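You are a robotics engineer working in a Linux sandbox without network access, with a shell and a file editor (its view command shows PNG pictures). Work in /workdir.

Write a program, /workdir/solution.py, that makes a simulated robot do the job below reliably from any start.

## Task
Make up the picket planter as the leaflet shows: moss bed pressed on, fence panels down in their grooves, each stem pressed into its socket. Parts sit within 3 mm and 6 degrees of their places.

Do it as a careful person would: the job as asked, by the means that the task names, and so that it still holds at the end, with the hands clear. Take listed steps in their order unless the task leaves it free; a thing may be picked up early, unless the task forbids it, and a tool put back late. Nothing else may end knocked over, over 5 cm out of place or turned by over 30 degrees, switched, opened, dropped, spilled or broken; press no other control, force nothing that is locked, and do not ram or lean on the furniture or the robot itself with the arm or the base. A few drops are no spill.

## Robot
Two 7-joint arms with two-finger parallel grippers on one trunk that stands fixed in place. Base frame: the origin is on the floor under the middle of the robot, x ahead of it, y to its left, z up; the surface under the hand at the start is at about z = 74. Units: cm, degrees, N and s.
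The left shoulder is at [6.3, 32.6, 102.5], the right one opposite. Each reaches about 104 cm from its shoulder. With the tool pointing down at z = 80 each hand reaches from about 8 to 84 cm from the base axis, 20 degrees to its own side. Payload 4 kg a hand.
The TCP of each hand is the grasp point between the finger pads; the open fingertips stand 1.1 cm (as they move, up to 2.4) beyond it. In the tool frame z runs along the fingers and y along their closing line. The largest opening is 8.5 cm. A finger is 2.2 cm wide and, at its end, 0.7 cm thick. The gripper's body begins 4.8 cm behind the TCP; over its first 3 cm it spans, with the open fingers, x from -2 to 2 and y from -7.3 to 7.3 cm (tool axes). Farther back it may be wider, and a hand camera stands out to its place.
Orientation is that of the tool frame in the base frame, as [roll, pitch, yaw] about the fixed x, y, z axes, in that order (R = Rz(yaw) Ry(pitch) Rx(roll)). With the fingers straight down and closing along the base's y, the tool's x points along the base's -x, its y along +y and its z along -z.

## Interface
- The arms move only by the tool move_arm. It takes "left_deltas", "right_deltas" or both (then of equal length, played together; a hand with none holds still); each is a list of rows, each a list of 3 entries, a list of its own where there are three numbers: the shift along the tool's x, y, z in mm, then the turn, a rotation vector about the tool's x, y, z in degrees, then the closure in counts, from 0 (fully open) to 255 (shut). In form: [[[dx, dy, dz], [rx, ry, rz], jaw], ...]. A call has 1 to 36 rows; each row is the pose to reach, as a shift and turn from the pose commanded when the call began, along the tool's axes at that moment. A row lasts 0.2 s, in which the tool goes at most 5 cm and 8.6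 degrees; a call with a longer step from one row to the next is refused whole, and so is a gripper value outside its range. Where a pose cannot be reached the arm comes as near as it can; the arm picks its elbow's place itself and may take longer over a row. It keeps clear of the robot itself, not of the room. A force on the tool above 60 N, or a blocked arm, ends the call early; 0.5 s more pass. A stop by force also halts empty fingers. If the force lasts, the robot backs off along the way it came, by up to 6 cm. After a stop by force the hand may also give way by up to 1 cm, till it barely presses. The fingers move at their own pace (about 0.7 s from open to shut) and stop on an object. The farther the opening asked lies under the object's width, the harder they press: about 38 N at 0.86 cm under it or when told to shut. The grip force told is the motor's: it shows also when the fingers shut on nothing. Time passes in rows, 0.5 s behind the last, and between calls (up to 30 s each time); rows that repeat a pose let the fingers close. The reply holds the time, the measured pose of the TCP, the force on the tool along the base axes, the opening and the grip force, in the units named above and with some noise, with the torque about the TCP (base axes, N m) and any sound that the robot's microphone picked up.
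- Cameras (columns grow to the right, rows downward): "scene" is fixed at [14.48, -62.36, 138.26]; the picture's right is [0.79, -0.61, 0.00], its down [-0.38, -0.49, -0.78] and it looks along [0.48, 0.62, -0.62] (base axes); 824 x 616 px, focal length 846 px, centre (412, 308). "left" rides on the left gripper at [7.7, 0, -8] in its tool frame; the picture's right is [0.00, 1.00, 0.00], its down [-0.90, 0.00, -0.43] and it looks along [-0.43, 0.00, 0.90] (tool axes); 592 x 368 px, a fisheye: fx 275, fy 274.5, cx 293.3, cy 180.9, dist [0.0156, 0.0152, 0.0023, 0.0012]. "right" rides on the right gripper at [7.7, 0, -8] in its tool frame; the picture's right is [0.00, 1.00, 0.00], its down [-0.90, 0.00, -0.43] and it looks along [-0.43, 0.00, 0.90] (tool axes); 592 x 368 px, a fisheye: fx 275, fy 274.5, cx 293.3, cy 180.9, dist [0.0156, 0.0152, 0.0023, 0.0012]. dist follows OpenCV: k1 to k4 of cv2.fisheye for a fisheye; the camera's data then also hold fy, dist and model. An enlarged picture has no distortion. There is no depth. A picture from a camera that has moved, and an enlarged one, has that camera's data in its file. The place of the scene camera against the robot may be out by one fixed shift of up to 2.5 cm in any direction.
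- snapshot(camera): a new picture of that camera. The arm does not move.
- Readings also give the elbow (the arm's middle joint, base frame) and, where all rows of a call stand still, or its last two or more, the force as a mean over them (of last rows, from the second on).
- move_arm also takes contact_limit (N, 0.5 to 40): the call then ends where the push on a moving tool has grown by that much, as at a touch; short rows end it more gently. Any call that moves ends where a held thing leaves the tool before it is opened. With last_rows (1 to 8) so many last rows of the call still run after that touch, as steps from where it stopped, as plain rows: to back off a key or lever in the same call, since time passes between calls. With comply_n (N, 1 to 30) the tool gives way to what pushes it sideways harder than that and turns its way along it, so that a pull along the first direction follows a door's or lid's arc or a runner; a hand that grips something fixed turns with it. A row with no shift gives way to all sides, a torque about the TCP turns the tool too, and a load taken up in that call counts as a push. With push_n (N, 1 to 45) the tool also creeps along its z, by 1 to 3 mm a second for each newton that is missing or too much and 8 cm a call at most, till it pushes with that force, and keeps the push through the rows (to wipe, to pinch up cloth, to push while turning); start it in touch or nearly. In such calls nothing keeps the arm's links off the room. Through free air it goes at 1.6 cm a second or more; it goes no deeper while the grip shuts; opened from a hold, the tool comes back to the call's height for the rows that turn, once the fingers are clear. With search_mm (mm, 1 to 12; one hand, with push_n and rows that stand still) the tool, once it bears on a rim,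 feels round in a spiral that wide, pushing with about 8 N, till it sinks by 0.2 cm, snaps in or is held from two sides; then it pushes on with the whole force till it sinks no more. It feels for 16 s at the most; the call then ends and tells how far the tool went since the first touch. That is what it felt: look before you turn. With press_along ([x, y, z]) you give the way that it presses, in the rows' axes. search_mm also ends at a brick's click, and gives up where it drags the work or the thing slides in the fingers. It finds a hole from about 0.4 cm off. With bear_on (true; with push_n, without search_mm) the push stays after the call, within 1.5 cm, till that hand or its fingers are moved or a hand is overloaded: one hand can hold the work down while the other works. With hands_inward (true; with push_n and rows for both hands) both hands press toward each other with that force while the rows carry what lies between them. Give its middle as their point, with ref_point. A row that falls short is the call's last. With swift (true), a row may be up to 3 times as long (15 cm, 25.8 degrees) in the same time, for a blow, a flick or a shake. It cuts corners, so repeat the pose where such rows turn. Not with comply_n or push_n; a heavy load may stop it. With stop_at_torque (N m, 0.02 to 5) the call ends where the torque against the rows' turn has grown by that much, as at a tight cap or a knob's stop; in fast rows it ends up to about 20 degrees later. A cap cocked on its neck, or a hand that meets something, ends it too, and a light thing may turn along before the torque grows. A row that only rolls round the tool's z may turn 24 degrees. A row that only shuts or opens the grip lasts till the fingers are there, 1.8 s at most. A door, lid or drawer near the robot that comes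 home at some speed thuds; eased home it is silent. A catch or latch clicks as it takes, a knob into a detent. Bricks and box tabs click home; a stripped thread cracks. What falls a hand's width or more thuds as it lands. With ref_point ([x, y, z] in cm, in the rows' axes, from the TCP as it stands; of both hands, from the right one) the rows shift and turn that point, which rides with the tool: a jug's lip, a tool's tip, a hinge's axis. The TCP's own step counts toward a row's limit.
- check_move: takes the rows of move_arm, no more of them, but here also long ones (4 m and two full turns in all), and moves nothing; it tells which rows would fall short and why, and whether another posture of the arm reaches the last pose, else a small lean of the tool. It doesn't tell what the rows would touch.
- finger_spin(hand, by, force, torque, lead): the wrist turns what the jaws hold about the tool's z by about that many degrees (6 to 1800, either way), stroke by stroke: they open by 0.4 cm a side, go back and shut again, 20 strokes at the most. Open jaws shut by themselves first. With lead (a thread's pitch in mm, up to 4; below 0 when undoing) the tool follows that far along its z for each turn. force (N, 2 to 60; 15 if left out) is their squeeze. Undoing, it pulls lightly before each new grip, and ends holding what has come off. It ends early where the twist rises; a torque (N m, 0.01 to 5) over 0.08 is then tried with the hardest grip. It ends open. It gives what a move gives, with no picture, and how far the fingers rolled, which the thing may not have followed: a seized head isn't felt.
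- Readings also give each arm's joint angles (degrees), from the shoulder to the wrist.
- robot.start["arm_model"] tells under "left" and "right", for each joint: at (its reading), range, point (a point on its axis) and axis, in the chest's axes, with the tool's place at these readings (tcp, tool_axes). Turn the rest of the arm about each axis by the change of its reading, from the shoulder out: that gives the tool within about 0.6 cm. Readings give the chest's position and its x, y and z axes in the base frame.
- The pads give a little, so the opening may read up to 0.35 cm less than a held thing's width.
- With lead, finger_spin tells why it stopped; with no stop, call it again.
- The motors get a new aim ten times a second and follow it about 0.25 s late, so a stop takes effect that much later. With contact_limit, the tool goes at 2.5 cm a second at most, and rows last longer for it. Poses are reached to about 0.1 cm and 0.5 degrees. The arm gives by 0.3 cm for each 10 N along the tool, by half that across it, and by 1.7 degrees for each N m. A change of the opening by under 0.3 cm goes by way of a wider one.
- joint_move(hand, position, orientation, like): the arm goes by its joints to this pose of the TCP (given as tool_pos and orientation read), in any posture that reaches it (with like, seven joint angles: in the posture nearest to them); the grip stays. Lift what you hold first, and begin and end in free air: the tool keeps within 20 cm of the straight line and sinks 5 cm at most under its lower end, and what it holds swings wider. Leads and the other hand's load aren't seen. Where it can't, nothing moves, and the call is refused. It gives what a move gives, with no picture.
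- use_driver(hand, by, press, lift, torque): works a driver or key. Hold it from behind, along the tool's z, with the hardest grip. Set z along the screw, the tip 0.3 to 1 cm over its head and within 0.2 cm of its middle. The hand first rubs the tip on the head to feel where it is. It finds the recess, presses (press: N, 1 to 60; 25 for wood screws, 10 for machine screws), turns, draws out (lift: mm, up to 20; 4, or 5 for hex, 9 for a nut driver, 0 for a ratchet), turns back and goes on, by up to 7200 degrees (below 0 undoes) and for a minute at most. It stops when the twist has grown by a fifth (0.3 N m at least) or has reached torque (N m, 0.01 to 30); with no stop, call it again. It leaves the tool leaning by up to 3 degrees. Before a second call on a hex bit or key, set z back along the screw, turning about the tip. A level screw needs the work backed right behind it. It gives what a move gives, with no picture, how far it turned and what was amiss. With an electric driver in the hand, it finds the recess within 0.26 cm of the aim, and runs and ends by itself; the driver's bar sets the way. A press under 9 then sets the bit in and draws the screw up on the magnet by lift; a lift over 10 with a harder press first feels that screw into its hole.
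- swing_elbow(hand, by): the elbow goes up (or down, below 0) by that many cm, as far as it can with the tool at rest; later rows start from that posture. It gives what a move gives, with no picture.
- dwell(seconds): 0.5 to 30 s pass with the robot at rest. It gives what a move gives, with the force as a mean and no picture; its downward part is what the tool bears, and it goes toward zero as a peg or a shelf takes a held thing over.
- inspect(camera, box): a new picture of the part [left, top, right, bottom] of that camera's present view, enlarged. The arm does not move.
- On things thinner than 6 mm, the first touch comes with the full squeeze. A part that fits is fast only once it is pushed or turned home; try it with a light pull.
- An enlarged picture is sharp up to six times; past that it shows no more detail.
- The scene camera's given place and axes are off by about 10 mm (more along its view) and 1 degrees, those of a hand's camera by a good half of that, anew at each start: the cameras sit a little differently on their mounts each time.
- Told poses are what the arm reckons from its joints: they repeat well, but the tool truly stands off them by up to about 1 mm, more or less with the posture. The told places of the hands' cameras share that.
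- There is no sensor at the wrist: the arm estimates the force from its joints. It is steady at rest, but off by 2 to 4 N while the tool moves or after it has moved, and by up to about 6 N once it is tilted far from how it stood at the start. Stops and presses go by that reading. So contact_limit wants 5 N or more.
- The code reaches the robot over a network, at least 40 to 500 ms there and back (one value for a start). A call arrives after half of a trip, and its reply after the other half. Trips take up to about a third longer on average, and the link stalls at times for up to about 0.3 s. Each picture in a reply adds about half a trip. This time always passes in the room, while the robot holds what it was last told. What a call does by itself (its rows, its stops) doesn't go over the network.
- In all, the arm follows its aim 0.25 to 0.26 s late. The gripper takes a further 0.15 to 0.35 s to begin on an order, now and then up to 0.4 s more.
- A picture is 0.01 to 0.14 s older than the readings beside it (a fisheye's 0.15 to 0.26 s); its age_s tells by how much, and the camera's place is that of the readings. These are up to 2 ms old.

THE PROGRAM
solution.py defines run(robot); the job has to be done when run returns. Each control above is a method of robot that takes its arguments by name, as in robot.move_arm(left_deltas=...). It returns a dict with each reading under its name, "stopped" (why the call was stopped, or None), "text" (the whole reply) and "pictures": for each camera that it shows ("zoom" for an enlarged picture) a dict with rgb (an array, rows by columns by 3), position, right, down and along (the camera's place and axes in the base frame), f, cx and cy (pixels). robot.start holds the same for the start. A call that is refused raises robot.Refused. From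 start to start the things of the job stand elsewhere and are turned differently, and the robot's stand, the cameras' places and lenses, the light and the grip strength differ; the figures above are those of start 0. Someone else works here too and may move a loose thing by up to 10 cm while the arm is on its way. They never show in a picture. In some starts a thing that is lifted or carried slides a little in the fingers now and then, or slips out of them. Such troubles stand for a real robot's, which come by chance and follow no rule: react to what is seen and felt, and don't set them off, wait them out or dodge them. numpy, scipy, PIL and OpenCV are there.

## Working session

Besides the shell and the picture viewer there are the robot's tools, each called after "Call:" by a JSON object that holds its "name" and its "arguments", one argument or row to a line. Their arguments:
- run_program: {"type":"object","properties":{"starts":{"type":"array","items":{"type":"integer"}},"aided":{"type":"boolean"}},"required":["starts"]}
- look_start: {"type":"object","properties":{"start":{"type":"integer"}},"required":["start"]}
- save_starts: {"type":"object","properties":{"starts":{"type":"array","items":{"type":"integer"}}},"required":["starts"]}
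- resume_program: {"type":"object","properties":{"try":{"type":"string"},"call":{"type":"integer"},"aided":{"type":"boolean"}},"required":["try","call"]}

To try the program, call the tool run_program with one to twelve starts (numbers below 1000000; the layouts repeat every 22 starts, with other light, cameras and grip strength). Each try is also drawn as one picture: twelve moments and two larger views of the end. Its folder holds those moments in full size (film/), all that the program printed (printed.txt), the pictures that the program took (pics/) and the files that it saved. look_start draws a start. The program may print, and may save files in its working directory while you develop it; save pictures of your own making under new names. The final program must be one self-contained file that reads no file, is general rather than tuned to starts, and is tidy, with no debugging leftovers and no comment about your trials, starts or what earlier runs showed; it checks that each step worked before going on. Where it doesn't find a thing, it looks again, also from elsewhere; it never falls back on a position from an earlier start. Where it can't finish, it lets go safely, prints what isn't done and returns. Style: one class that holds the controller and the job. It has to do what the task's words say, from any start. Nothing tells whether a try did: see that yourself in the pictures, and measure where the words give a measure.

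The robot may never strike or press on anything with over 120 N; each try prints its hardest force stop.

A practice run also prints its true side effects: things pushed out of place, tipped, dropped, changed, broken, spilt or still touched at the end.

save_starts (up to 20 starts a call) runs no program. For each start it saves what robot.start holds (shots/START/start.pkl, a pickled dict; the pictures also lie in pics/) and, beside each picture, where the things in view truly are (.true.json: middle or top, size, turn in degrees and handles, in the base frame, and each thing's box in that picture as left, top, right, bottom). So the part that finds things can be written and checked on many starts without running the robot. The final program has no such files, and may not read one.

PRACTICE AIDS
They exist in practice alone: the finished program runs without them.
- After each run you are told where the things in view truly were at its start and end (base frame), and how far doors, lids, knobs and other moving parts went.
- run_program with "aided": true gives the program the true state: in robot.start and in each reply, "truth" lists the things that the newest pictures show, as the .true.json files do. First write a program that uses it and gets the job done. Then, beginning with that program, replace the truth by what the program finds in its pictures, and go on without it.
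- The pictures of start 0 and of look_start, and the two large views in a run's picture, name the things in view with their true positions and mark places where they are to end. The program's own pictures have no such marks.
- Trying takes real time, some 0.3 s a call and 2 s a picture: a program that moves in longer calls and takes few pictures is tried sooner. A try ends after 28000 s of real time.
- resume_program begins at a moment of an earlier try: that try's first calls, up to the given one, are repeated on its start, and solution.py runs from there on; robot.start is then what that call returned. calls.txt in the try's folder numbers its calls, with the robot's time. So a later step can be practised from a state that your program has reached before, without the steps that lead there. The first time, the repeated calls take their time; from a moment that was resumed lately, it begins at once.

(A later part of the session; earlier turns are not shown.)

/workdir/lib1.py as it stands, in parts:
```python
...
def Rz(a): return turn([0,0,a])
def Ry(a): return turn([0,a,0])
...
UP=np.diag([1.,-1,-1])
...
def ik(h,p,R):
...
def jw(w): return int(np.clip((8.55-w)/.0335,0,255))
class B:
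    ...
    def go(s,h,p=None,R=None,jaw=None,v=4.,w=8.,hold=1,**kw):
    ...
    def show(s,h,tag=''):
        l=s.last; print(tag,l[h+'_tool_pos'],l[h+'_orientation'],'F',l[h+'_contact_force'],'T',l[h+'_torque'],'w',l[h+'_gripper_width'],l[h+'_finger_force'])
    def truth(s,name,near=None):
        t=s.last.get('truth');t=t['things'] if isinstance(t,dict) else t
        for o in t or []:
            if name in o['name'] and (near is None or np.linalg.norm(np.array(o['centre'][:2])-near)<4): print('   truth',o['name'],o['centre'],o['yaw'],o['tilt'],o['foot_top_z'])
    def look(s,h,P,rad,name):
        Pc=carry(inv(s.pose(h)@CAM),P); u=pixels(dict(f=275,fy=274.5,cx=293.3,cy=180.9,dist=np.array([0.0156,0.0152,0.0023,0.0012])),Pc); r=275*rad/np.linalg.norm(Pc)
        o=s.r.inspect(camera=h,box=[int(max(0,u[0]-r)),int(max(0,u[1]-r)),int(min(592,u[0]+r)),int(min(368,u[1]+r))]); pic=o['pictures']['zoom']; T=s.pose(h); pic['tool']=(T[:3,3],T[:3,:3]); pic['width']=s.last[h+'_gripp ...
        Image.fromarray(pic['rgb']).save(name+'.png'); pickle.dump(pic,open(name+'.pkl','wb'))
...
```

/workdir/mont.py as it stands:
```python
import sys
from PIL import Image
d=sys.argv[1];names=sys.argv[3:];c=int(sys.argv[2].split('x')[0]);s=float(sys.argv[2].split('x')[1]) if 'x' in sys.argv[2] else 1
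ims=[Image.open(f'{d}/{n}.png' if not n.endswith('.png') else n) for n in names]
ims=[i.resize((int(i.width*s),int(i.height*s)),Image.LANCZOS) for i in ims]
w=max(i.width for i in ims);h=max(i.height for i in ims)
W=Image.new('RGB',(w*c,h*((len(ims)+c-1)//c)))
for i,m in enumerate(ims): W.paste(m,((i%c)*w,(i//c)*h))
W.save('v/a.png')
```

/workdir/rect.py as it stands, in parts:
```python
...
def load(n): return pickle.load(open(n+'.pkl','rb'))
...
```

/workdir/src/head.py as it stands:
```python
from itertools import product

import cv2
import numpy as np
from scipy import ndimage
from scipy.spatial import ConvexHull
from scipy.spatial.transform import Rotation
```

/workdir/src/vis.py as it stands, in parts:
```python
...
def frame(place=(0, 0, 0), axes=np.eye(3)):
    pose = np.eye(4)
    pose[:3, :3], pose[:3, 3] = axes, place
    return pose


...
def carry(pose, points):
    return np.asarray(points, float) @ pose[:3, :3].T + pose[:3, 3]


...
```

View /workdir/v/a.png

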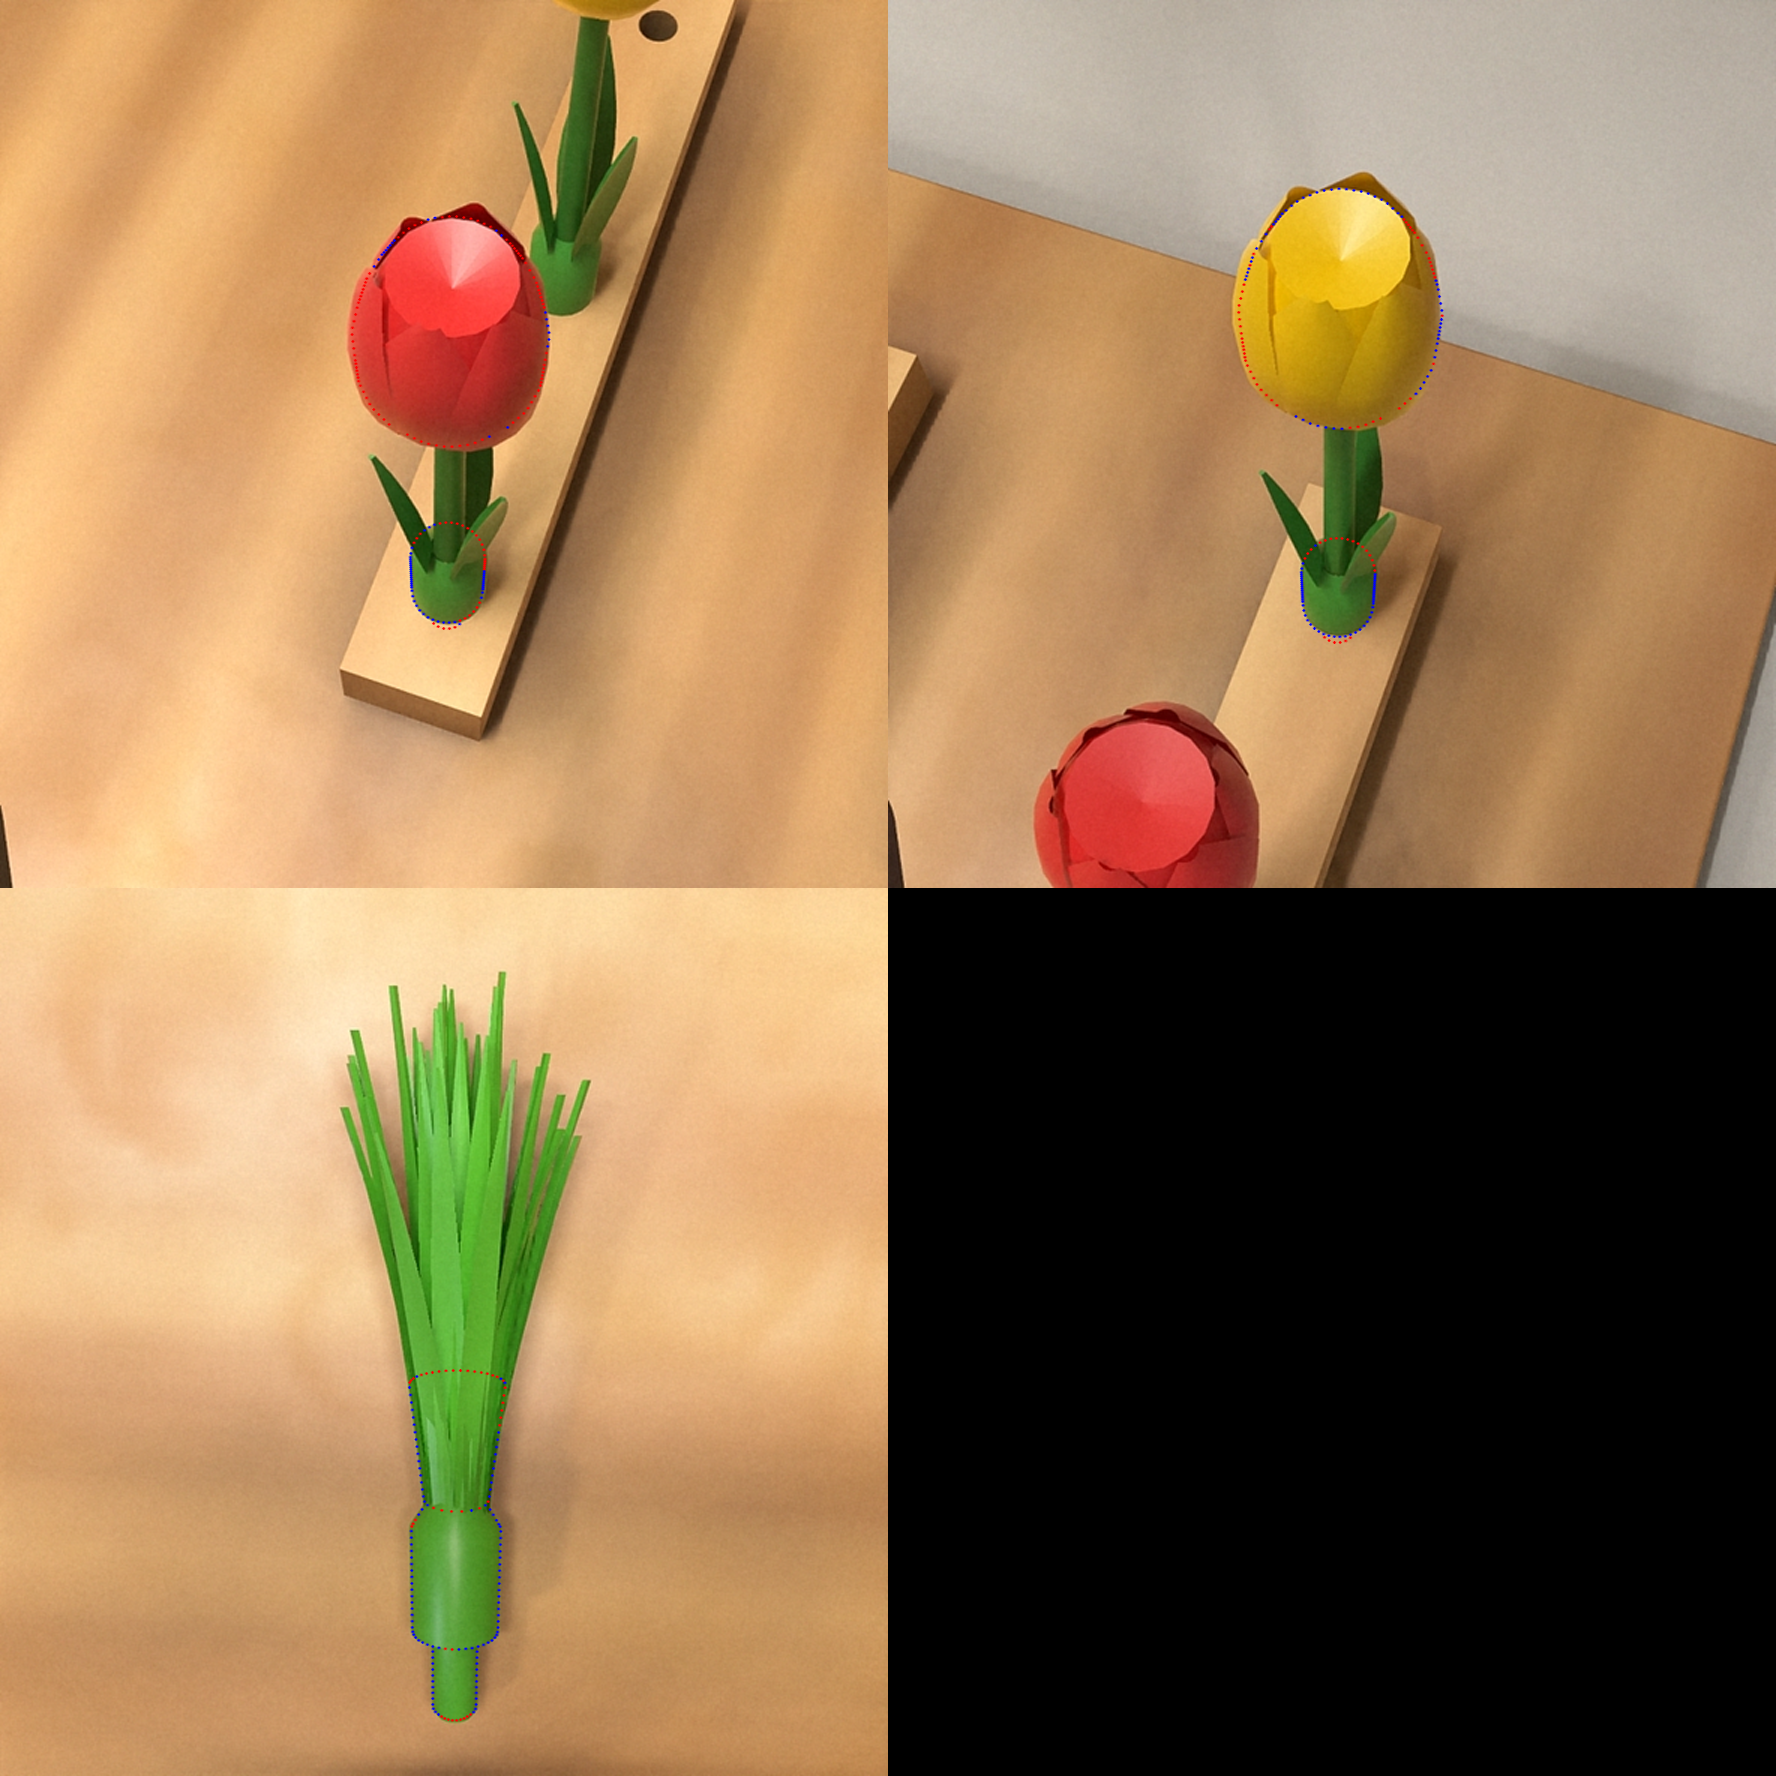

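```bash
cd /workdir; cat > ex7.py <<'E'
def slant(th,clear):
    s,c=np.sin(np.radians(th)),np.cos(np.radians(th))
    d=np.array([-s,0,-c]);e=np.array([c,0,-s]);R=np.c_[e,np.cross(d,e),d]
    tipc=np.array([1.1*c-clear,0,1.52+1.1*s])
    return frame(tipc-2.45*d,R)
def run(robot):
    b=B(robot); L,H='left','right'
    b.cmd[H]=frame([50,-15,88],Rz(3.2)@UP)
    tip=np.array([50.24,-14.92,75.68]); a=np.array([.988,.056,.145]); az=3.2
    P=tip+2.2*a; G=np.array([P[0],P[1],75.2+2.6]); b.go(H,G+[0,0,3],jaw=jw(3.5)); b.go(H,G,v=1); b.go(H,jaw=255,hold=3); b.show(H,'grip'); b.go(H,G+[0,0,18])
    az=-100; Q=np.array([53,-17.,77.85]); b.go(H,Q+[0,0,18],Rz(az)@UP); b.go(H,Q+[0,0,1]); b.go(H,Q,v=.5); b.go(H,jaw=jw(3.5),hold=3); b.go(H,Q+[0,0,10],hold=3)
    T=frame([Q[0],Q[1],76.0],Rz(az)@Ry(81.7))@frame([0,0,-2.2])@frame([0,0,0],Rz(180))
    b.look(H,carry(T,[0,0,5]),5.5,'t0'); b.truth('tuft',Q[:2]+[0,-3])
    g=slant(45,.8); W=T@g; print(W, ik(H,W[:3,3],W[:3,:3]))
    b.go(H,W[:3,3]+[0,0,8],W[:3,:3],hold=2); b.look(H,carry(T,[0,0,3]),3,'t1'); b.go(H,W[:3,3]+[0,0,1]); b.go(H,W[:3,3],v=.4,hold=2); b.show(H,'down')
    b.go(H,jaw=255,hold=3); b.show(H,'grip'); b.look(H,carry(T,[0,0,2]),3,'t2'); b.go(H,W[:3,3]+[0,0,20],hold=2); b.look(H,carry(T,[0,0,2])+[0,0,20],3,'t3');b.truth('tuft',Q[:2]+[0,-3])
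    S=frame([42.0,-10-7.05,78.8],Rz(-90)); W=S@g; print(W, ik(H,W[:3,3],W[:3,:3]))
    b.go(H,W[:3,3]+[0,0,14],W[:3,:3]); b.go(H,W[:3,3]+[0,0,3],hold=2); b.look(H,S[:3,3]+[0,0,3],3.5,'t4'); b.truth('tuft',S[:2,3])
    for dz in (1.5,1,.6,.3,0,-.15,-.3):
        b.go(H,W[:3,3]+[0,0,dz],v=.4,hold=3); b.show(H,dz)
    b.look(H,S[:3,3]+[0,0,2],3.5,'t5'); b.go(H,W[:3,3]); b.go(H,jaw=jw(4),hold=3); b.go(H,W[:3,3]-6*W[:3,2]); b.look(H,S[:3,3]+[0,0,3],4.5,'t6');b.truth('tuft',S[:2,3])
E
cat src/head.py src/vis.py lib1.py ex7.py > solution.py
```

```text
(no output)
```

Call:
{"name": "resume_program", "arguments": {
  "try": "008_start13",
  "call": 54,
  "aided": true
}}

```text
start 13: the program ran to its end; ended at 163 s after 33 calls; force stops 0; side effects: none; picture: runs/009_start13/film.png
truly, at the start (base frame, cm): long fence panel middle [43.0, 30.5, 78.1], turned 0.0 degrees; long fence panel middle [43.0, 26.3, 78.1], turned 0.0 degrees; long fence panel middle [43.0, 22.1, 78.1], turned 0.0 degrees; long fence panel middle [43.0, 17.9, 78.1], turned 0.0 degrees; short fence panel middle [43.0, 13.7, 78.1], turned 0.0 degrees; short fence panel middle [43.0, 9.5, 78.1], turned 0.0 degrees; moss bed middle [31.1, -11.0, 76.9], turned -94.0 degrees; red tulip middle [48.0, -34.5, 81.7], turned -90.0 degrees; grass tuft middle [31.4, -39.0, 76.1], turned 50.0 degrees; yellow tulip middle [48.0, -41.0, 82.3], turned -90.0 degrees; yellow tulip middle [37.5, -47.5, 82.3], turned -90.0 degrees; grass tuft middle [55.1, -14.7, 76.3], turned 93.0 degrees; red tulip middle [37.5, -41.0, 81.7], turned -90.0 degrees; planter base middle [42.0, -10.0, 79.0], turned -90.0 degrees; planter kit board middle [46.0, -10.0, 75.4], turned -90.0 degrees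; planter leaflet middle [75.1, -1.7, 87.3], turned -94.0 degrees
truly, at the end (base frame, cm): long fence panel middle [43.0, 30.5, 78.1], turned 0.0 degrees; long fence panel middle [43.0, 26.3, 78.1], turned 0.0 degrees; long fence panel middle [43.0, 22.1, 78.1], turned 0.0 degrees; long fence panel middle [43.0, 17.9, 78.1], turned 0.0 degrees; short fence panel middle [43.0, 13.7, 78.1], turned 0.0 degrees; short fence panel middle [43.0, 9.5, 78.1], turned 0.0 degrees; moss bed middle [42.0, -10.0, 78.5], turned -90.0 degrees; red tulip middle [48.0, -34.5, 81.7], turned -90.0 degrees; grass tuft middle [31.4, -39.0, 76.1], turned 50.0 degrees; yellow tulip middle [48.0, -41.0, 82.3], turned -90.0 degrees; yellow tulip middle [37.5, -47.5, 82.3], turned -90.0 degrees; grass tuft middle [42.0, -17.0, 83.8], turned -180.0 degrees; red tulip middle [37.5, -41.0, 81.7], turned -90.0 degrees; planter base middle [42.0, -10.0, 79.0], turned -90.0 degrees; planter kit board middle [46.0, -10.0, 75.4], turned -90.0 degrees; planter leaflet middle [75.1, -1.7, 87.3], turned -94.0 degrees
grip [52.38, -14.84, 77.81] [-179.9, 0.1, 3.3] F [0.0, -1.9, 0.1] T [0.37, -0.09, 0.02] w 1.27 30.6
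   truth grass tuft [52.5, -19.7, 76.3] -10.0 83 [74.2, 78.3]
[[ 1.39226880e-01  9.84807753e-01  1.03776518e-01  5.27283836e+01]
 [ 7.89594871e-01 -1.73648178e-01  5.88545878e-01 -1.85404133e+01]
 [ 5.97625147e-01 -1.21181959e-16 -8.01775644e-01  7.79565207e+01]
 [ 0.00000000e+00  0.00000000e+00  0.00000000e+00  1.00000000e+00]] (array([-18.5639174 ,  48.45821599, -20.22995008, 108.76821835,
       -47.43701008,  29.92253153, 127.97306534]), np.float64(36.231781654649))
down [52.69, -18.54, 77.97] [-179.9, -36.5, 79.9] F [0.5, 0.4, 0.7] T [-0.02, 0.04, -0.08] w 3.51 0.0
grip [52.69, -18.55, 77.98] [-179.9, -36.5, 79.9] F [0.4, 0.5, 0.6] T [0.05, 0.12, -0.11] w 1.27 31.2
   truth grass tuft [52.5, -19.7, 96.2] -10.0 84 [94.2, 98.3]
[[ 1.57009246e-16 -1.00000000e+00 -1.57009246e-16  4.20000000e+01]
 [-7.07106781e-01 -2.22044605e-16  7.07106781e-01 -1.87602291e+01]
 [-7.07106781e-01  0.00000000e+00 -7.07106781e-01  8.28302291e+01]
 [ 0.00000000e+00  0.00000000e+00  0.00000000e+00  1.00000000e+00]] (array([-28.14434563,  42.30924876, -22.56880181, 121.93858209,
       -50.94960219,  38.9066899 , -33.93672327]), np.float64(23.061417906231256))
   truth grass tuft [41.9, -16.9, 86.8] -180.0 2 [81.8, 91.8]
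1.5 [42.0, -18.75, 84.33] [179.8, 45.2, -89.9] F [1.1, -0.6, 2.4] T [0.02, 0.14, -0.06] w 1.27 30.6
1 [42.01, -18.75, 83.88] [-180.0, 45.3, -89.9] F [2.7, 1.1, 3.2] T [-0.03, 0.31, -0.05] w 1.27 31.0
0.6 [42.01, -18.75, 83.53] [179.9, 45.2, -89.9] F [2.6, 0.4, 3.1] T [-0.03, 0.32, 0.12] w 1.27 31.0
0.3 [42.01, -18.75, 83.32] [179.9, 45.4, -89.9] F [1.9, -0.7, 6.9] T [0.08, 0.35, 0.19] w 1.27 31.4
0 [42.0, -18.75, 83.0] [179.9, 45.4, -89.9] F [1.7, -0.7, 7.0] T [0.19, 0.39, 0.13] w 1.27 30.8
    ['heard: snap']
-0.15 [42.01, -18.75, 82.87] [179.9, 45.4, -89.9] F [1.5, -0.3, 7.0] T [0.19, 0.35, 0.08] w 1.27 30.8
-0.3 [42.01, -18.75, 82.82] [179.9, 45.5, -89.8] F [1.4, -0.3, 10.3] T [0.15, 0.34, 0.14] w 1.27 30.5
   truth grass tuft [42.0, -17.0, 83.8] -180.0 1 [78.8, 88.8]
```

```bash
cd /workdir; python3 mont.py runs/009_start13 4x0.65 t0 t1 t2 t3 t4 t5 t6
```

```text
(no output)
```

View /workdir/v/a.png

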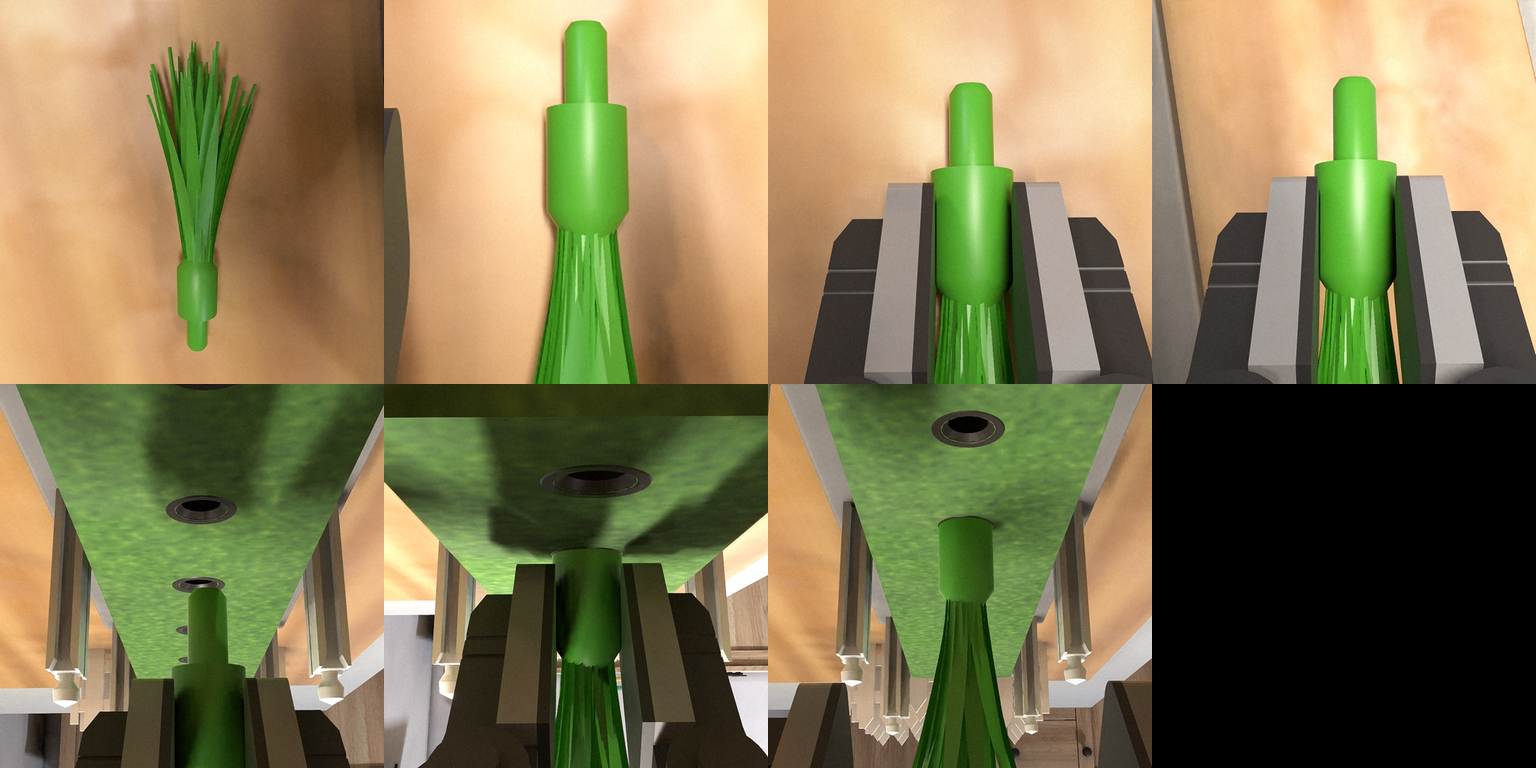

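```bash
cd /workdir; cat cal1.py; cat ex4.py; python3 - <<'E'
import pickle,numpy as np
for n in (0,3,7,13,24):
    s=pickle.load(open(f'shots/{n}/start.pkl','rb')); print(s['chest position'],s['chest axes'],s['pictures']['scene']['position'],s['pictures']['left']['f'],s['pictures']['left']['rgb'].shape)
print(s.keys()); print(s['arm_model']['left']); print({k:v for k,v in s['pictures']['left'].items() if k!='rgb'})
p=pickle.load(open('runs/009_start13/t4.pkl','rb'));print({k:v for k,v in p.items() if k!='rgb'})
E
ls runs/009_start13/film | head -3
```

```text
import numpy as np,pickle,cv2,glob,sys
from scipy.optimize import least_squares
from scipy.spatial.transform import Rotation as Rot
from scipy import ndimage as ni
np.set_printoptions(precision=3,suppress=True,linewidth=150)
def cam(pic,d=np.zeros(6)):
    R=np.c_[pic['right'],pic['down'],pic['along']]; U,_,V=np.linalg.svd(R); R=U@V
    return pic['position']+R@d[:3], R@Rot.from_rotvec(d[3:],degrees=True).as_matrix()
def proj(pic,P,d=np.zeros(6),fs=1):
    c,R=cam(pic,d); Q=(np.atleast_2d(P)-c)@R
    return Q[:,:2]/Q[:,2:]*pic['f']*fs+[pic['cx'],pic['cy']]
def holes(pic):
    im=pic['rgb'].astype(float); g=im[...,1]-np.maximum(im[...,0],im[...,2]); gr=ni.gaussian_filter(g,.7)>15
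    H=ni.binary_fill_holes(gr)&~gr; L,n=ni.label(H); out=[]
    for i in range(1,n+1):
        m=L==i
        if m.sum()<60: continue
        ring=ni.binary_dilation(m,iterations=6)&~ni.binary_dilation(m,iterations=3)
        a=np.median(g[ring]); b=np.median(g[m]); w=np.clip((a-g)/(a-b)*2-.5,0,1)*ni.binary_dilation(m,iterations=3)
        w[ni.binary_erosion(m,iterations=2)]=1
        y,x=ni.center_of_mass(w); out.append((x,y,w.sum()))
    return np.array(out)
if __name__=='__main__':
  for h in ('right','left'):
    obs=[]
    P0=np.array([[62.6+k*4.4*np.cos(np.radians(-89)),-5.8+k*4.4*np.sin(np.radians(-89)),78.6] for k in np.arange(6)-2.5])
    for k in range(11):
        pic=pickle.load(open(f'runs/004_start0/c_{h}_{k}.pkl','rb')); H=holes(pic); u=proj(pic,P0)
        p,R=pic['tool']; c,Rc=cam(pic)
        if k==0:print(R.T@(c-p),R.T@Rc,pic['f'])
        for j in range(6):
            if len(H):
                e=np.linalg.norm(H[:,:2]-u[j],axis=1)
                if e.min()<40: obs.append((pic,j,H[e.argmin(),:2],k))
    for free in (0,1):
        def res(x): return np.concatenate([proj(p,x[7:].reshape(-1,3)[j],x[:6],1+free*x[6])[0]-u for p,j,u,k in obs]+[x[:6]*.02])
        r=least_squares(res,np.r_[np.zeros(7),P0.ravel()])
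        print(h,len(obs),'rms',np.sqrt(np.mean(r.fun**2)),r.x[:7]);print(r.x[7:].reshape(-1,3))
    e=r.fun[:-6].reshape(-1,2);ks=np.array([o[3] for o in obs]);print([(k,e[ks==k].mean(0).round(2).tolist()) for k in set(ks.tolist())])
def run(robot):
    b=B(robot)
    base=[t for t in robot.start['truth']['things'] if t['name']=='planter base'][0] if isinstance(robot.start['truth'],dict) else [t for t in robot.start['truth'] if t['name']=='planter base'][0]
    C=np.array(base['centre'][:2]+[76.4]); np.save('C.npy',C)
    b.jm('right',[35,-50,112],UP)
    b.jm('left',[35,50,112],UP)
    for h,sd in (('left',1),('right',-1)):
        P=C+[-2,6*sd,21]
        b.jm(h,P,UP)
        b.go(h,P,UP,jaw=255,hold=4); b.look(h,P+[0,0,-1],2.5,f'{h}_shut')
        b.go(h,P,UP,jaw=0,hold=6); b.look(h,P+[0,0,0],6,f'{h}_open')
        for k,(dp,R) in enumerate([(0,Rz(-90)@UP),(0,UP),(0,Rz(90)@UP),(np.array([-5,0,0]),Ry(-25)@UP),(np.array([0,10*sd,-2]),Rx(-25*sd)@UP),(np.array([0,-6*sd,-8]),UP),(np.array([0,6*sd,-8]),UP),(np.array([8,0,-3]),Ry(20)@UP)]):
            b.go(h,P+dp,R,hold=2); print(h,k,b.err(h,P+dp,R)); b.look(h,C+[0,3*sd,0],17,f'{h}_{k}')
        if h=='left' and C[0]==52 and C[1]==0:
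            b.jm(h,P,UP); print('jm',b.err(h,P,UP)); cmd=P.copy()
            for d in [(0,0,0),(0,0,0),(0,0,-3),(0,0,0),(.05,0,0),(.05,0,0),(.05,0,0),(.05,0,0),(-.05,0,0),(-.05,0,0),(-.05,0,0),(-.05,0,0),(0,.05,0),(0,.05,0),(0,-.05,0),(0,-.05,0),(0,0,-1),(0,0,-1),(0,0,2),(0,2,0),(0,-2,0),(2,0,0),(-2,0,0)]:
                cmd+=d; dd=UP.T@np.array(d)*10
                b.last=robot.move_arm(left_deltas=[[list(map(float,dd*k/4)),[0,0,0],0] for k in (1,2,3,4,4)]); print(d,b.err(h,cmd,UP))
        b.jm(h,[35,50*sd,112],UP)
[0.02, 0.01, 102.47] [[1.0, 0.0004, 0.0], [-0.0004, 1.0, 0.0], [0.0, 0.0, 1.0]] [ 14.48 -62.36 138.26] 275.0 (368, 592, 3)
[-0.01, -0.0, 102.49] [[1.0, 0.0004, 0.0], [-0.0004, 1.0, 0.0], [0.0, 0.0, 1.0]] [ 47.48  43.42 167.21] 275.0 (368, 592, 3)
[-0.01, 0.0, 102.48] [[1.0, 0.0, 0.0], [0.0, 1.0, 0.0], [0.0, 0.0, 1.0]] [-27.53 158.65 204.57] 275.0 (368, 592, 3)
[0.01, 0.0, 102.49] [[1.0, 0.0004, 0.0], [-0.0004, 1.0, 0.0], [0.0, 0.0, 1.0]] [ 28.69  61.39 144.11] 275.0 (368, 592, 3)
[-0.01, 0.0, 102.5] [[1.0, 0.0004, 0.0], [-0.0004, 1.0, 0.0], [0.0, 0.0, 1.0]] [ 28.74  65.16 144.39] 275.0 (368, 592, 3)
dict_keys(['stopped', 'text', 'time_s', 'left_tool_pos', 'left_orientation', 'left_contact_force', 'left_torque', 'left_gripper_width', 'left_finger_force', 'left_joint angles', 'left_elbow', 'right_tool_pos', 'right_orientation', 'right_contact_force', 'right_torque', 'right_gripper_width', 'right_finger_force', 'right_joint angles', 'right_elbow', 'chest position', 'chest axes', 'pictures', 'arm_model'])
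{'at': [-10.25, 18.19, -48.49, 80.41, 13.57, 87.24, 142.63], 'range': [[-175.0, 175.0], [-126.0, 126.0], [-175.0, 175.0], [2.0, 145.0], [-175.0, 175.0], [-117.0, 117.0], [-175.0, 175.0]], 'point': [[6.0, 33.0, -12.84], [5.9, 33.53, 0.0], [12.25, 35.32, 19.99], [18.34, 36.0, 40.12], [34.51, 22.85, 39.32], [42.91, 16.41, 38.84], [42.94, 16.38, 22.09]], 'axis': [[0.0, 0.0, -1.0], [-0.1779, 0.9841, 0.0], [0.3072, 0.0555, 0.95], [0.5822, 0.7788, -0.2337], [0.7935, -0.6069, -0.0457], [0.6075, 0.7943, 0.0007], [0.0024, -0.0009, -1.0]], 'slides': [False, False, False, False, False, False, False], 'tcp': [42.97, 16.37, 7.89], 'tool_axes': [[-1.0, 0.0007, -0.0024], [0.0008, 1.0, -0.0009], [0.0024, -0.0009, -1.0]]}
{'position': array([ 35.22,  16.36, 118.32]), 'right': array([-2.0e-04,  1.0e+00, -1.9e-03]), 'down': array([0.901 , 0.0011, 0.434 ]), 'along': array([ 0.434 , -0.0016, -0.901 ]), 'f': 275.0, 'cx': 293.3, 'cy': 180.9, 'fy': 274.5, 'dist': array([0.0156, 0.0152, 0.0023, 0.0012]), 'model': 'fisheye', 'age_s': 0.248}
{'position': array([ 42.02, -29.81,  86.09]), 'right': array([-1.    , -0.0028,  0.0018]), 'down': array([7.000e-04, 3.308e-01, 9.437e-01]), 'along': array([-0.0033,  0.9437, -0.3308]), 'f': 1085.8, 'cx': 303.7, 'cy': 276.1, 'age_s': 0.169, 'tool': (array([ 41.96, -18.74,  85.82]), array([[ 0.00123198, -0.9999948 , -0.00298161],
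       [-0.7058705 , -0.00298161,  0.70833463],
       [-0.70833984,  0.00123198, -0.7058705 ]])), 'width': 1.27}
00_0s.png
01_17s.png
02_29s.png
```

View /workdir/runs/009_start13/film.png

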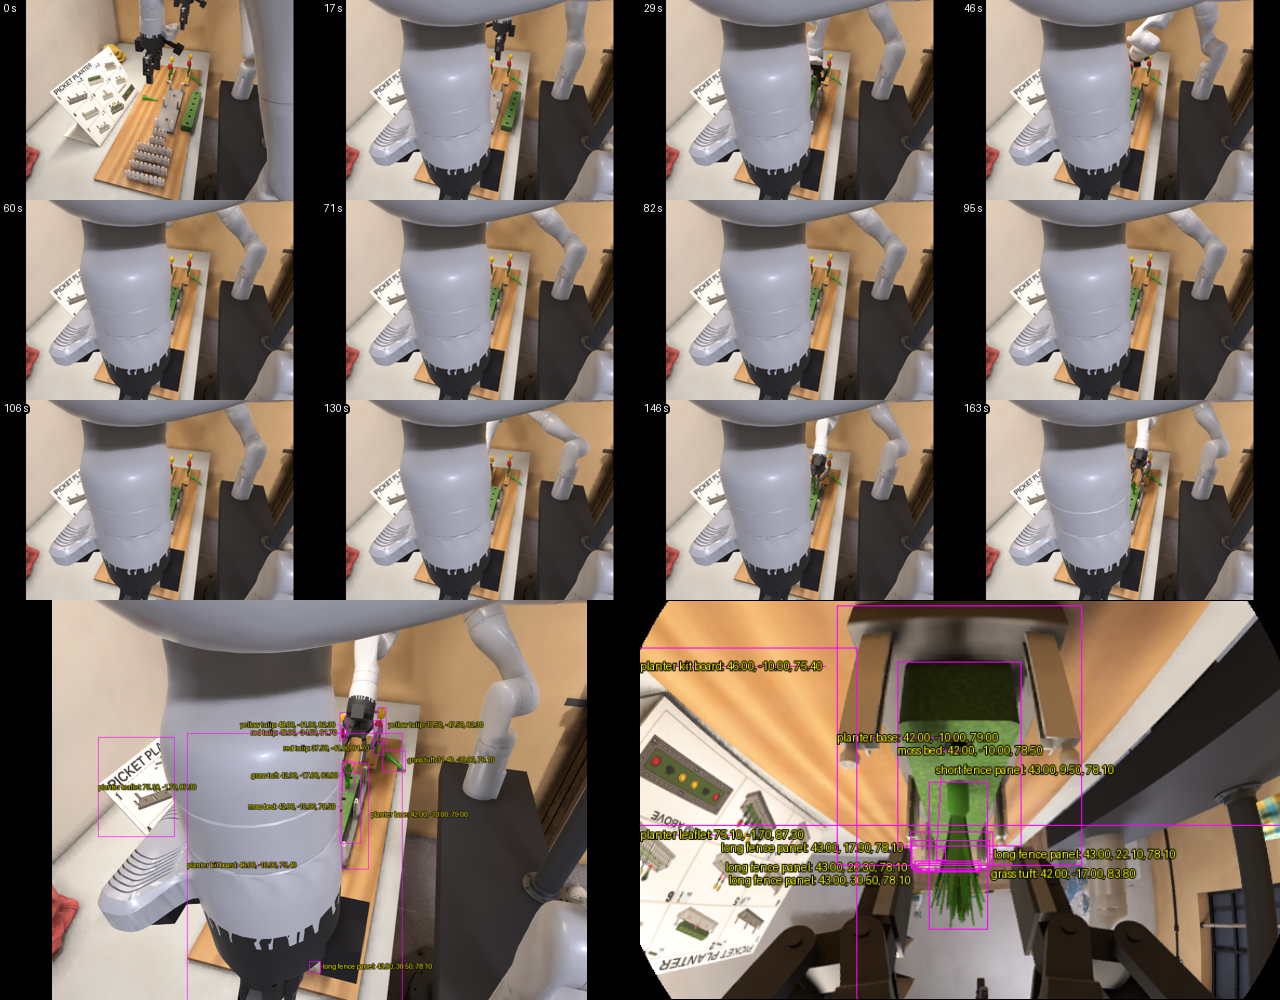

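```bash
cd /workdir; cat fitbase2.py fitpad2.py
```

```text
from fitbase import *
def base(h=1.6,r=.2,top=6.6,peg=9.4,px=3.6,py=15.2,w=.42,lip=.85,f1=7.1,f2=7.45,fr=.35,fr2=.3,pr=.45,ph=2.6,ph2=2.9,pr2=.3,W=4.6,L=16.2):
    S=[rbox(W,L,0,h,r)]
    for x,y in product((-px,px),(-py,0,py)):
        S.append(box((x-w,x+w),(y-(lip if y>=0 else w),y+(lip if y<=0 else w)),(h,top)))
        if y: S.append(box((x-np.sign(x)*lip,x),(y-w,y+w),(h,top)))
        S.append(lathe([(.26,top+.3),(fr,f1),(fr2,f2)],(x,y)))
    for y in (-peg,peg): S.append(lathe([(pr,h),(pr,ph),(pr2,ph2)],(0,y)))
    return shape(S,.4)
import inspect
if __name__=='__main__':
    d0={k:v.default for k,v in inspect.signature(base).parameters.items()}
    S=[];B0=shape([rbox(4.6,16.2,0,1.6,.2)],.4);B=base()
    for st in (0,2,13):
      C=np.load(f'runs/006_start{st}/C.npy');C[2]=75.2
      for h in ('left','right'):
        V=[lv(f'runs/006_start{st}/{h}_{k}') for k in range(8)]
        pl=lambda v:(lambda x:inv(v['told']@nudge(x[:6]))@frame(C)@nudge(np.r_[x[6:9],0,0,x[9]]))
        x,sh=fit([(v,B0,pl(v),grey,[]) for v in V],np.zeros(10),[.5]*3+[.6]*3+[1]*4,[1.2,.8,.4,.2,.1])
        x,sh=fit([(v,B,pl(v),None,[]) for v in V],x,[.5]*3+[.6]*3+[1]*4,[.2,.1,.1])
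        print(st,h,x,sh.round(2)); np.save(f'runs/006_start{st}/{h}_x.npy',x)
        S+=[[v,pl(v)(x),None,[]] for v in V]
    d,xs=fitdims(base,d0,S,[.2,.15,.1,.1,.1,.1],fixed=('L',))
    print(xs.std(0)); print(xs[:8])
    B=base(**d);out([draw(S[k][0],B,S[k][1]@nudge(xs[k]),s=1.5) for k in (44,45)])
from dev import *
PS=pickle.load(open('PS.pkl','rb'))
def pads(y0,y1,z0,z1,x=1.1,t=0):
    o=[]
    for s in (1,-1):
        q=np.array([[x,s*y0,z0],[x,s*y1,z0],[x,s*(y1+t),z1],[x,s*(y0+t),z1]]); o.append((q[::s],X))
    return shape([],.1,marks=o)
ims=[]
for k,d in (('shut',dict(y0=.08,y1=.57,z0=-1.35,z1=2.1,t=0)),('open',dict(y0=4.4,y1=4.9,z0=-2.7,z1=.85,t=0))):
    d,xs=fitdims(pads,d,PS[k],[.2,.15,.1,.05,.05,.05],spread=(.06,.06,.06,.1,.1,.1));print(xs)
    ims+=[draw(v,pads(**d),T@nudge(x)) for (v,T,_,_),x in list(zip(PS[k],xs))[1::2]]
out(ims)
```

```bash
cd /workdir; python3 mont.py shots 2x0.9 shots/7/pics/000_scene.png shots/3/pics/000_scene.png shots/4/pics/000_scene.png shots/9/pics/000_scene.png
```

```text
(no output)
```

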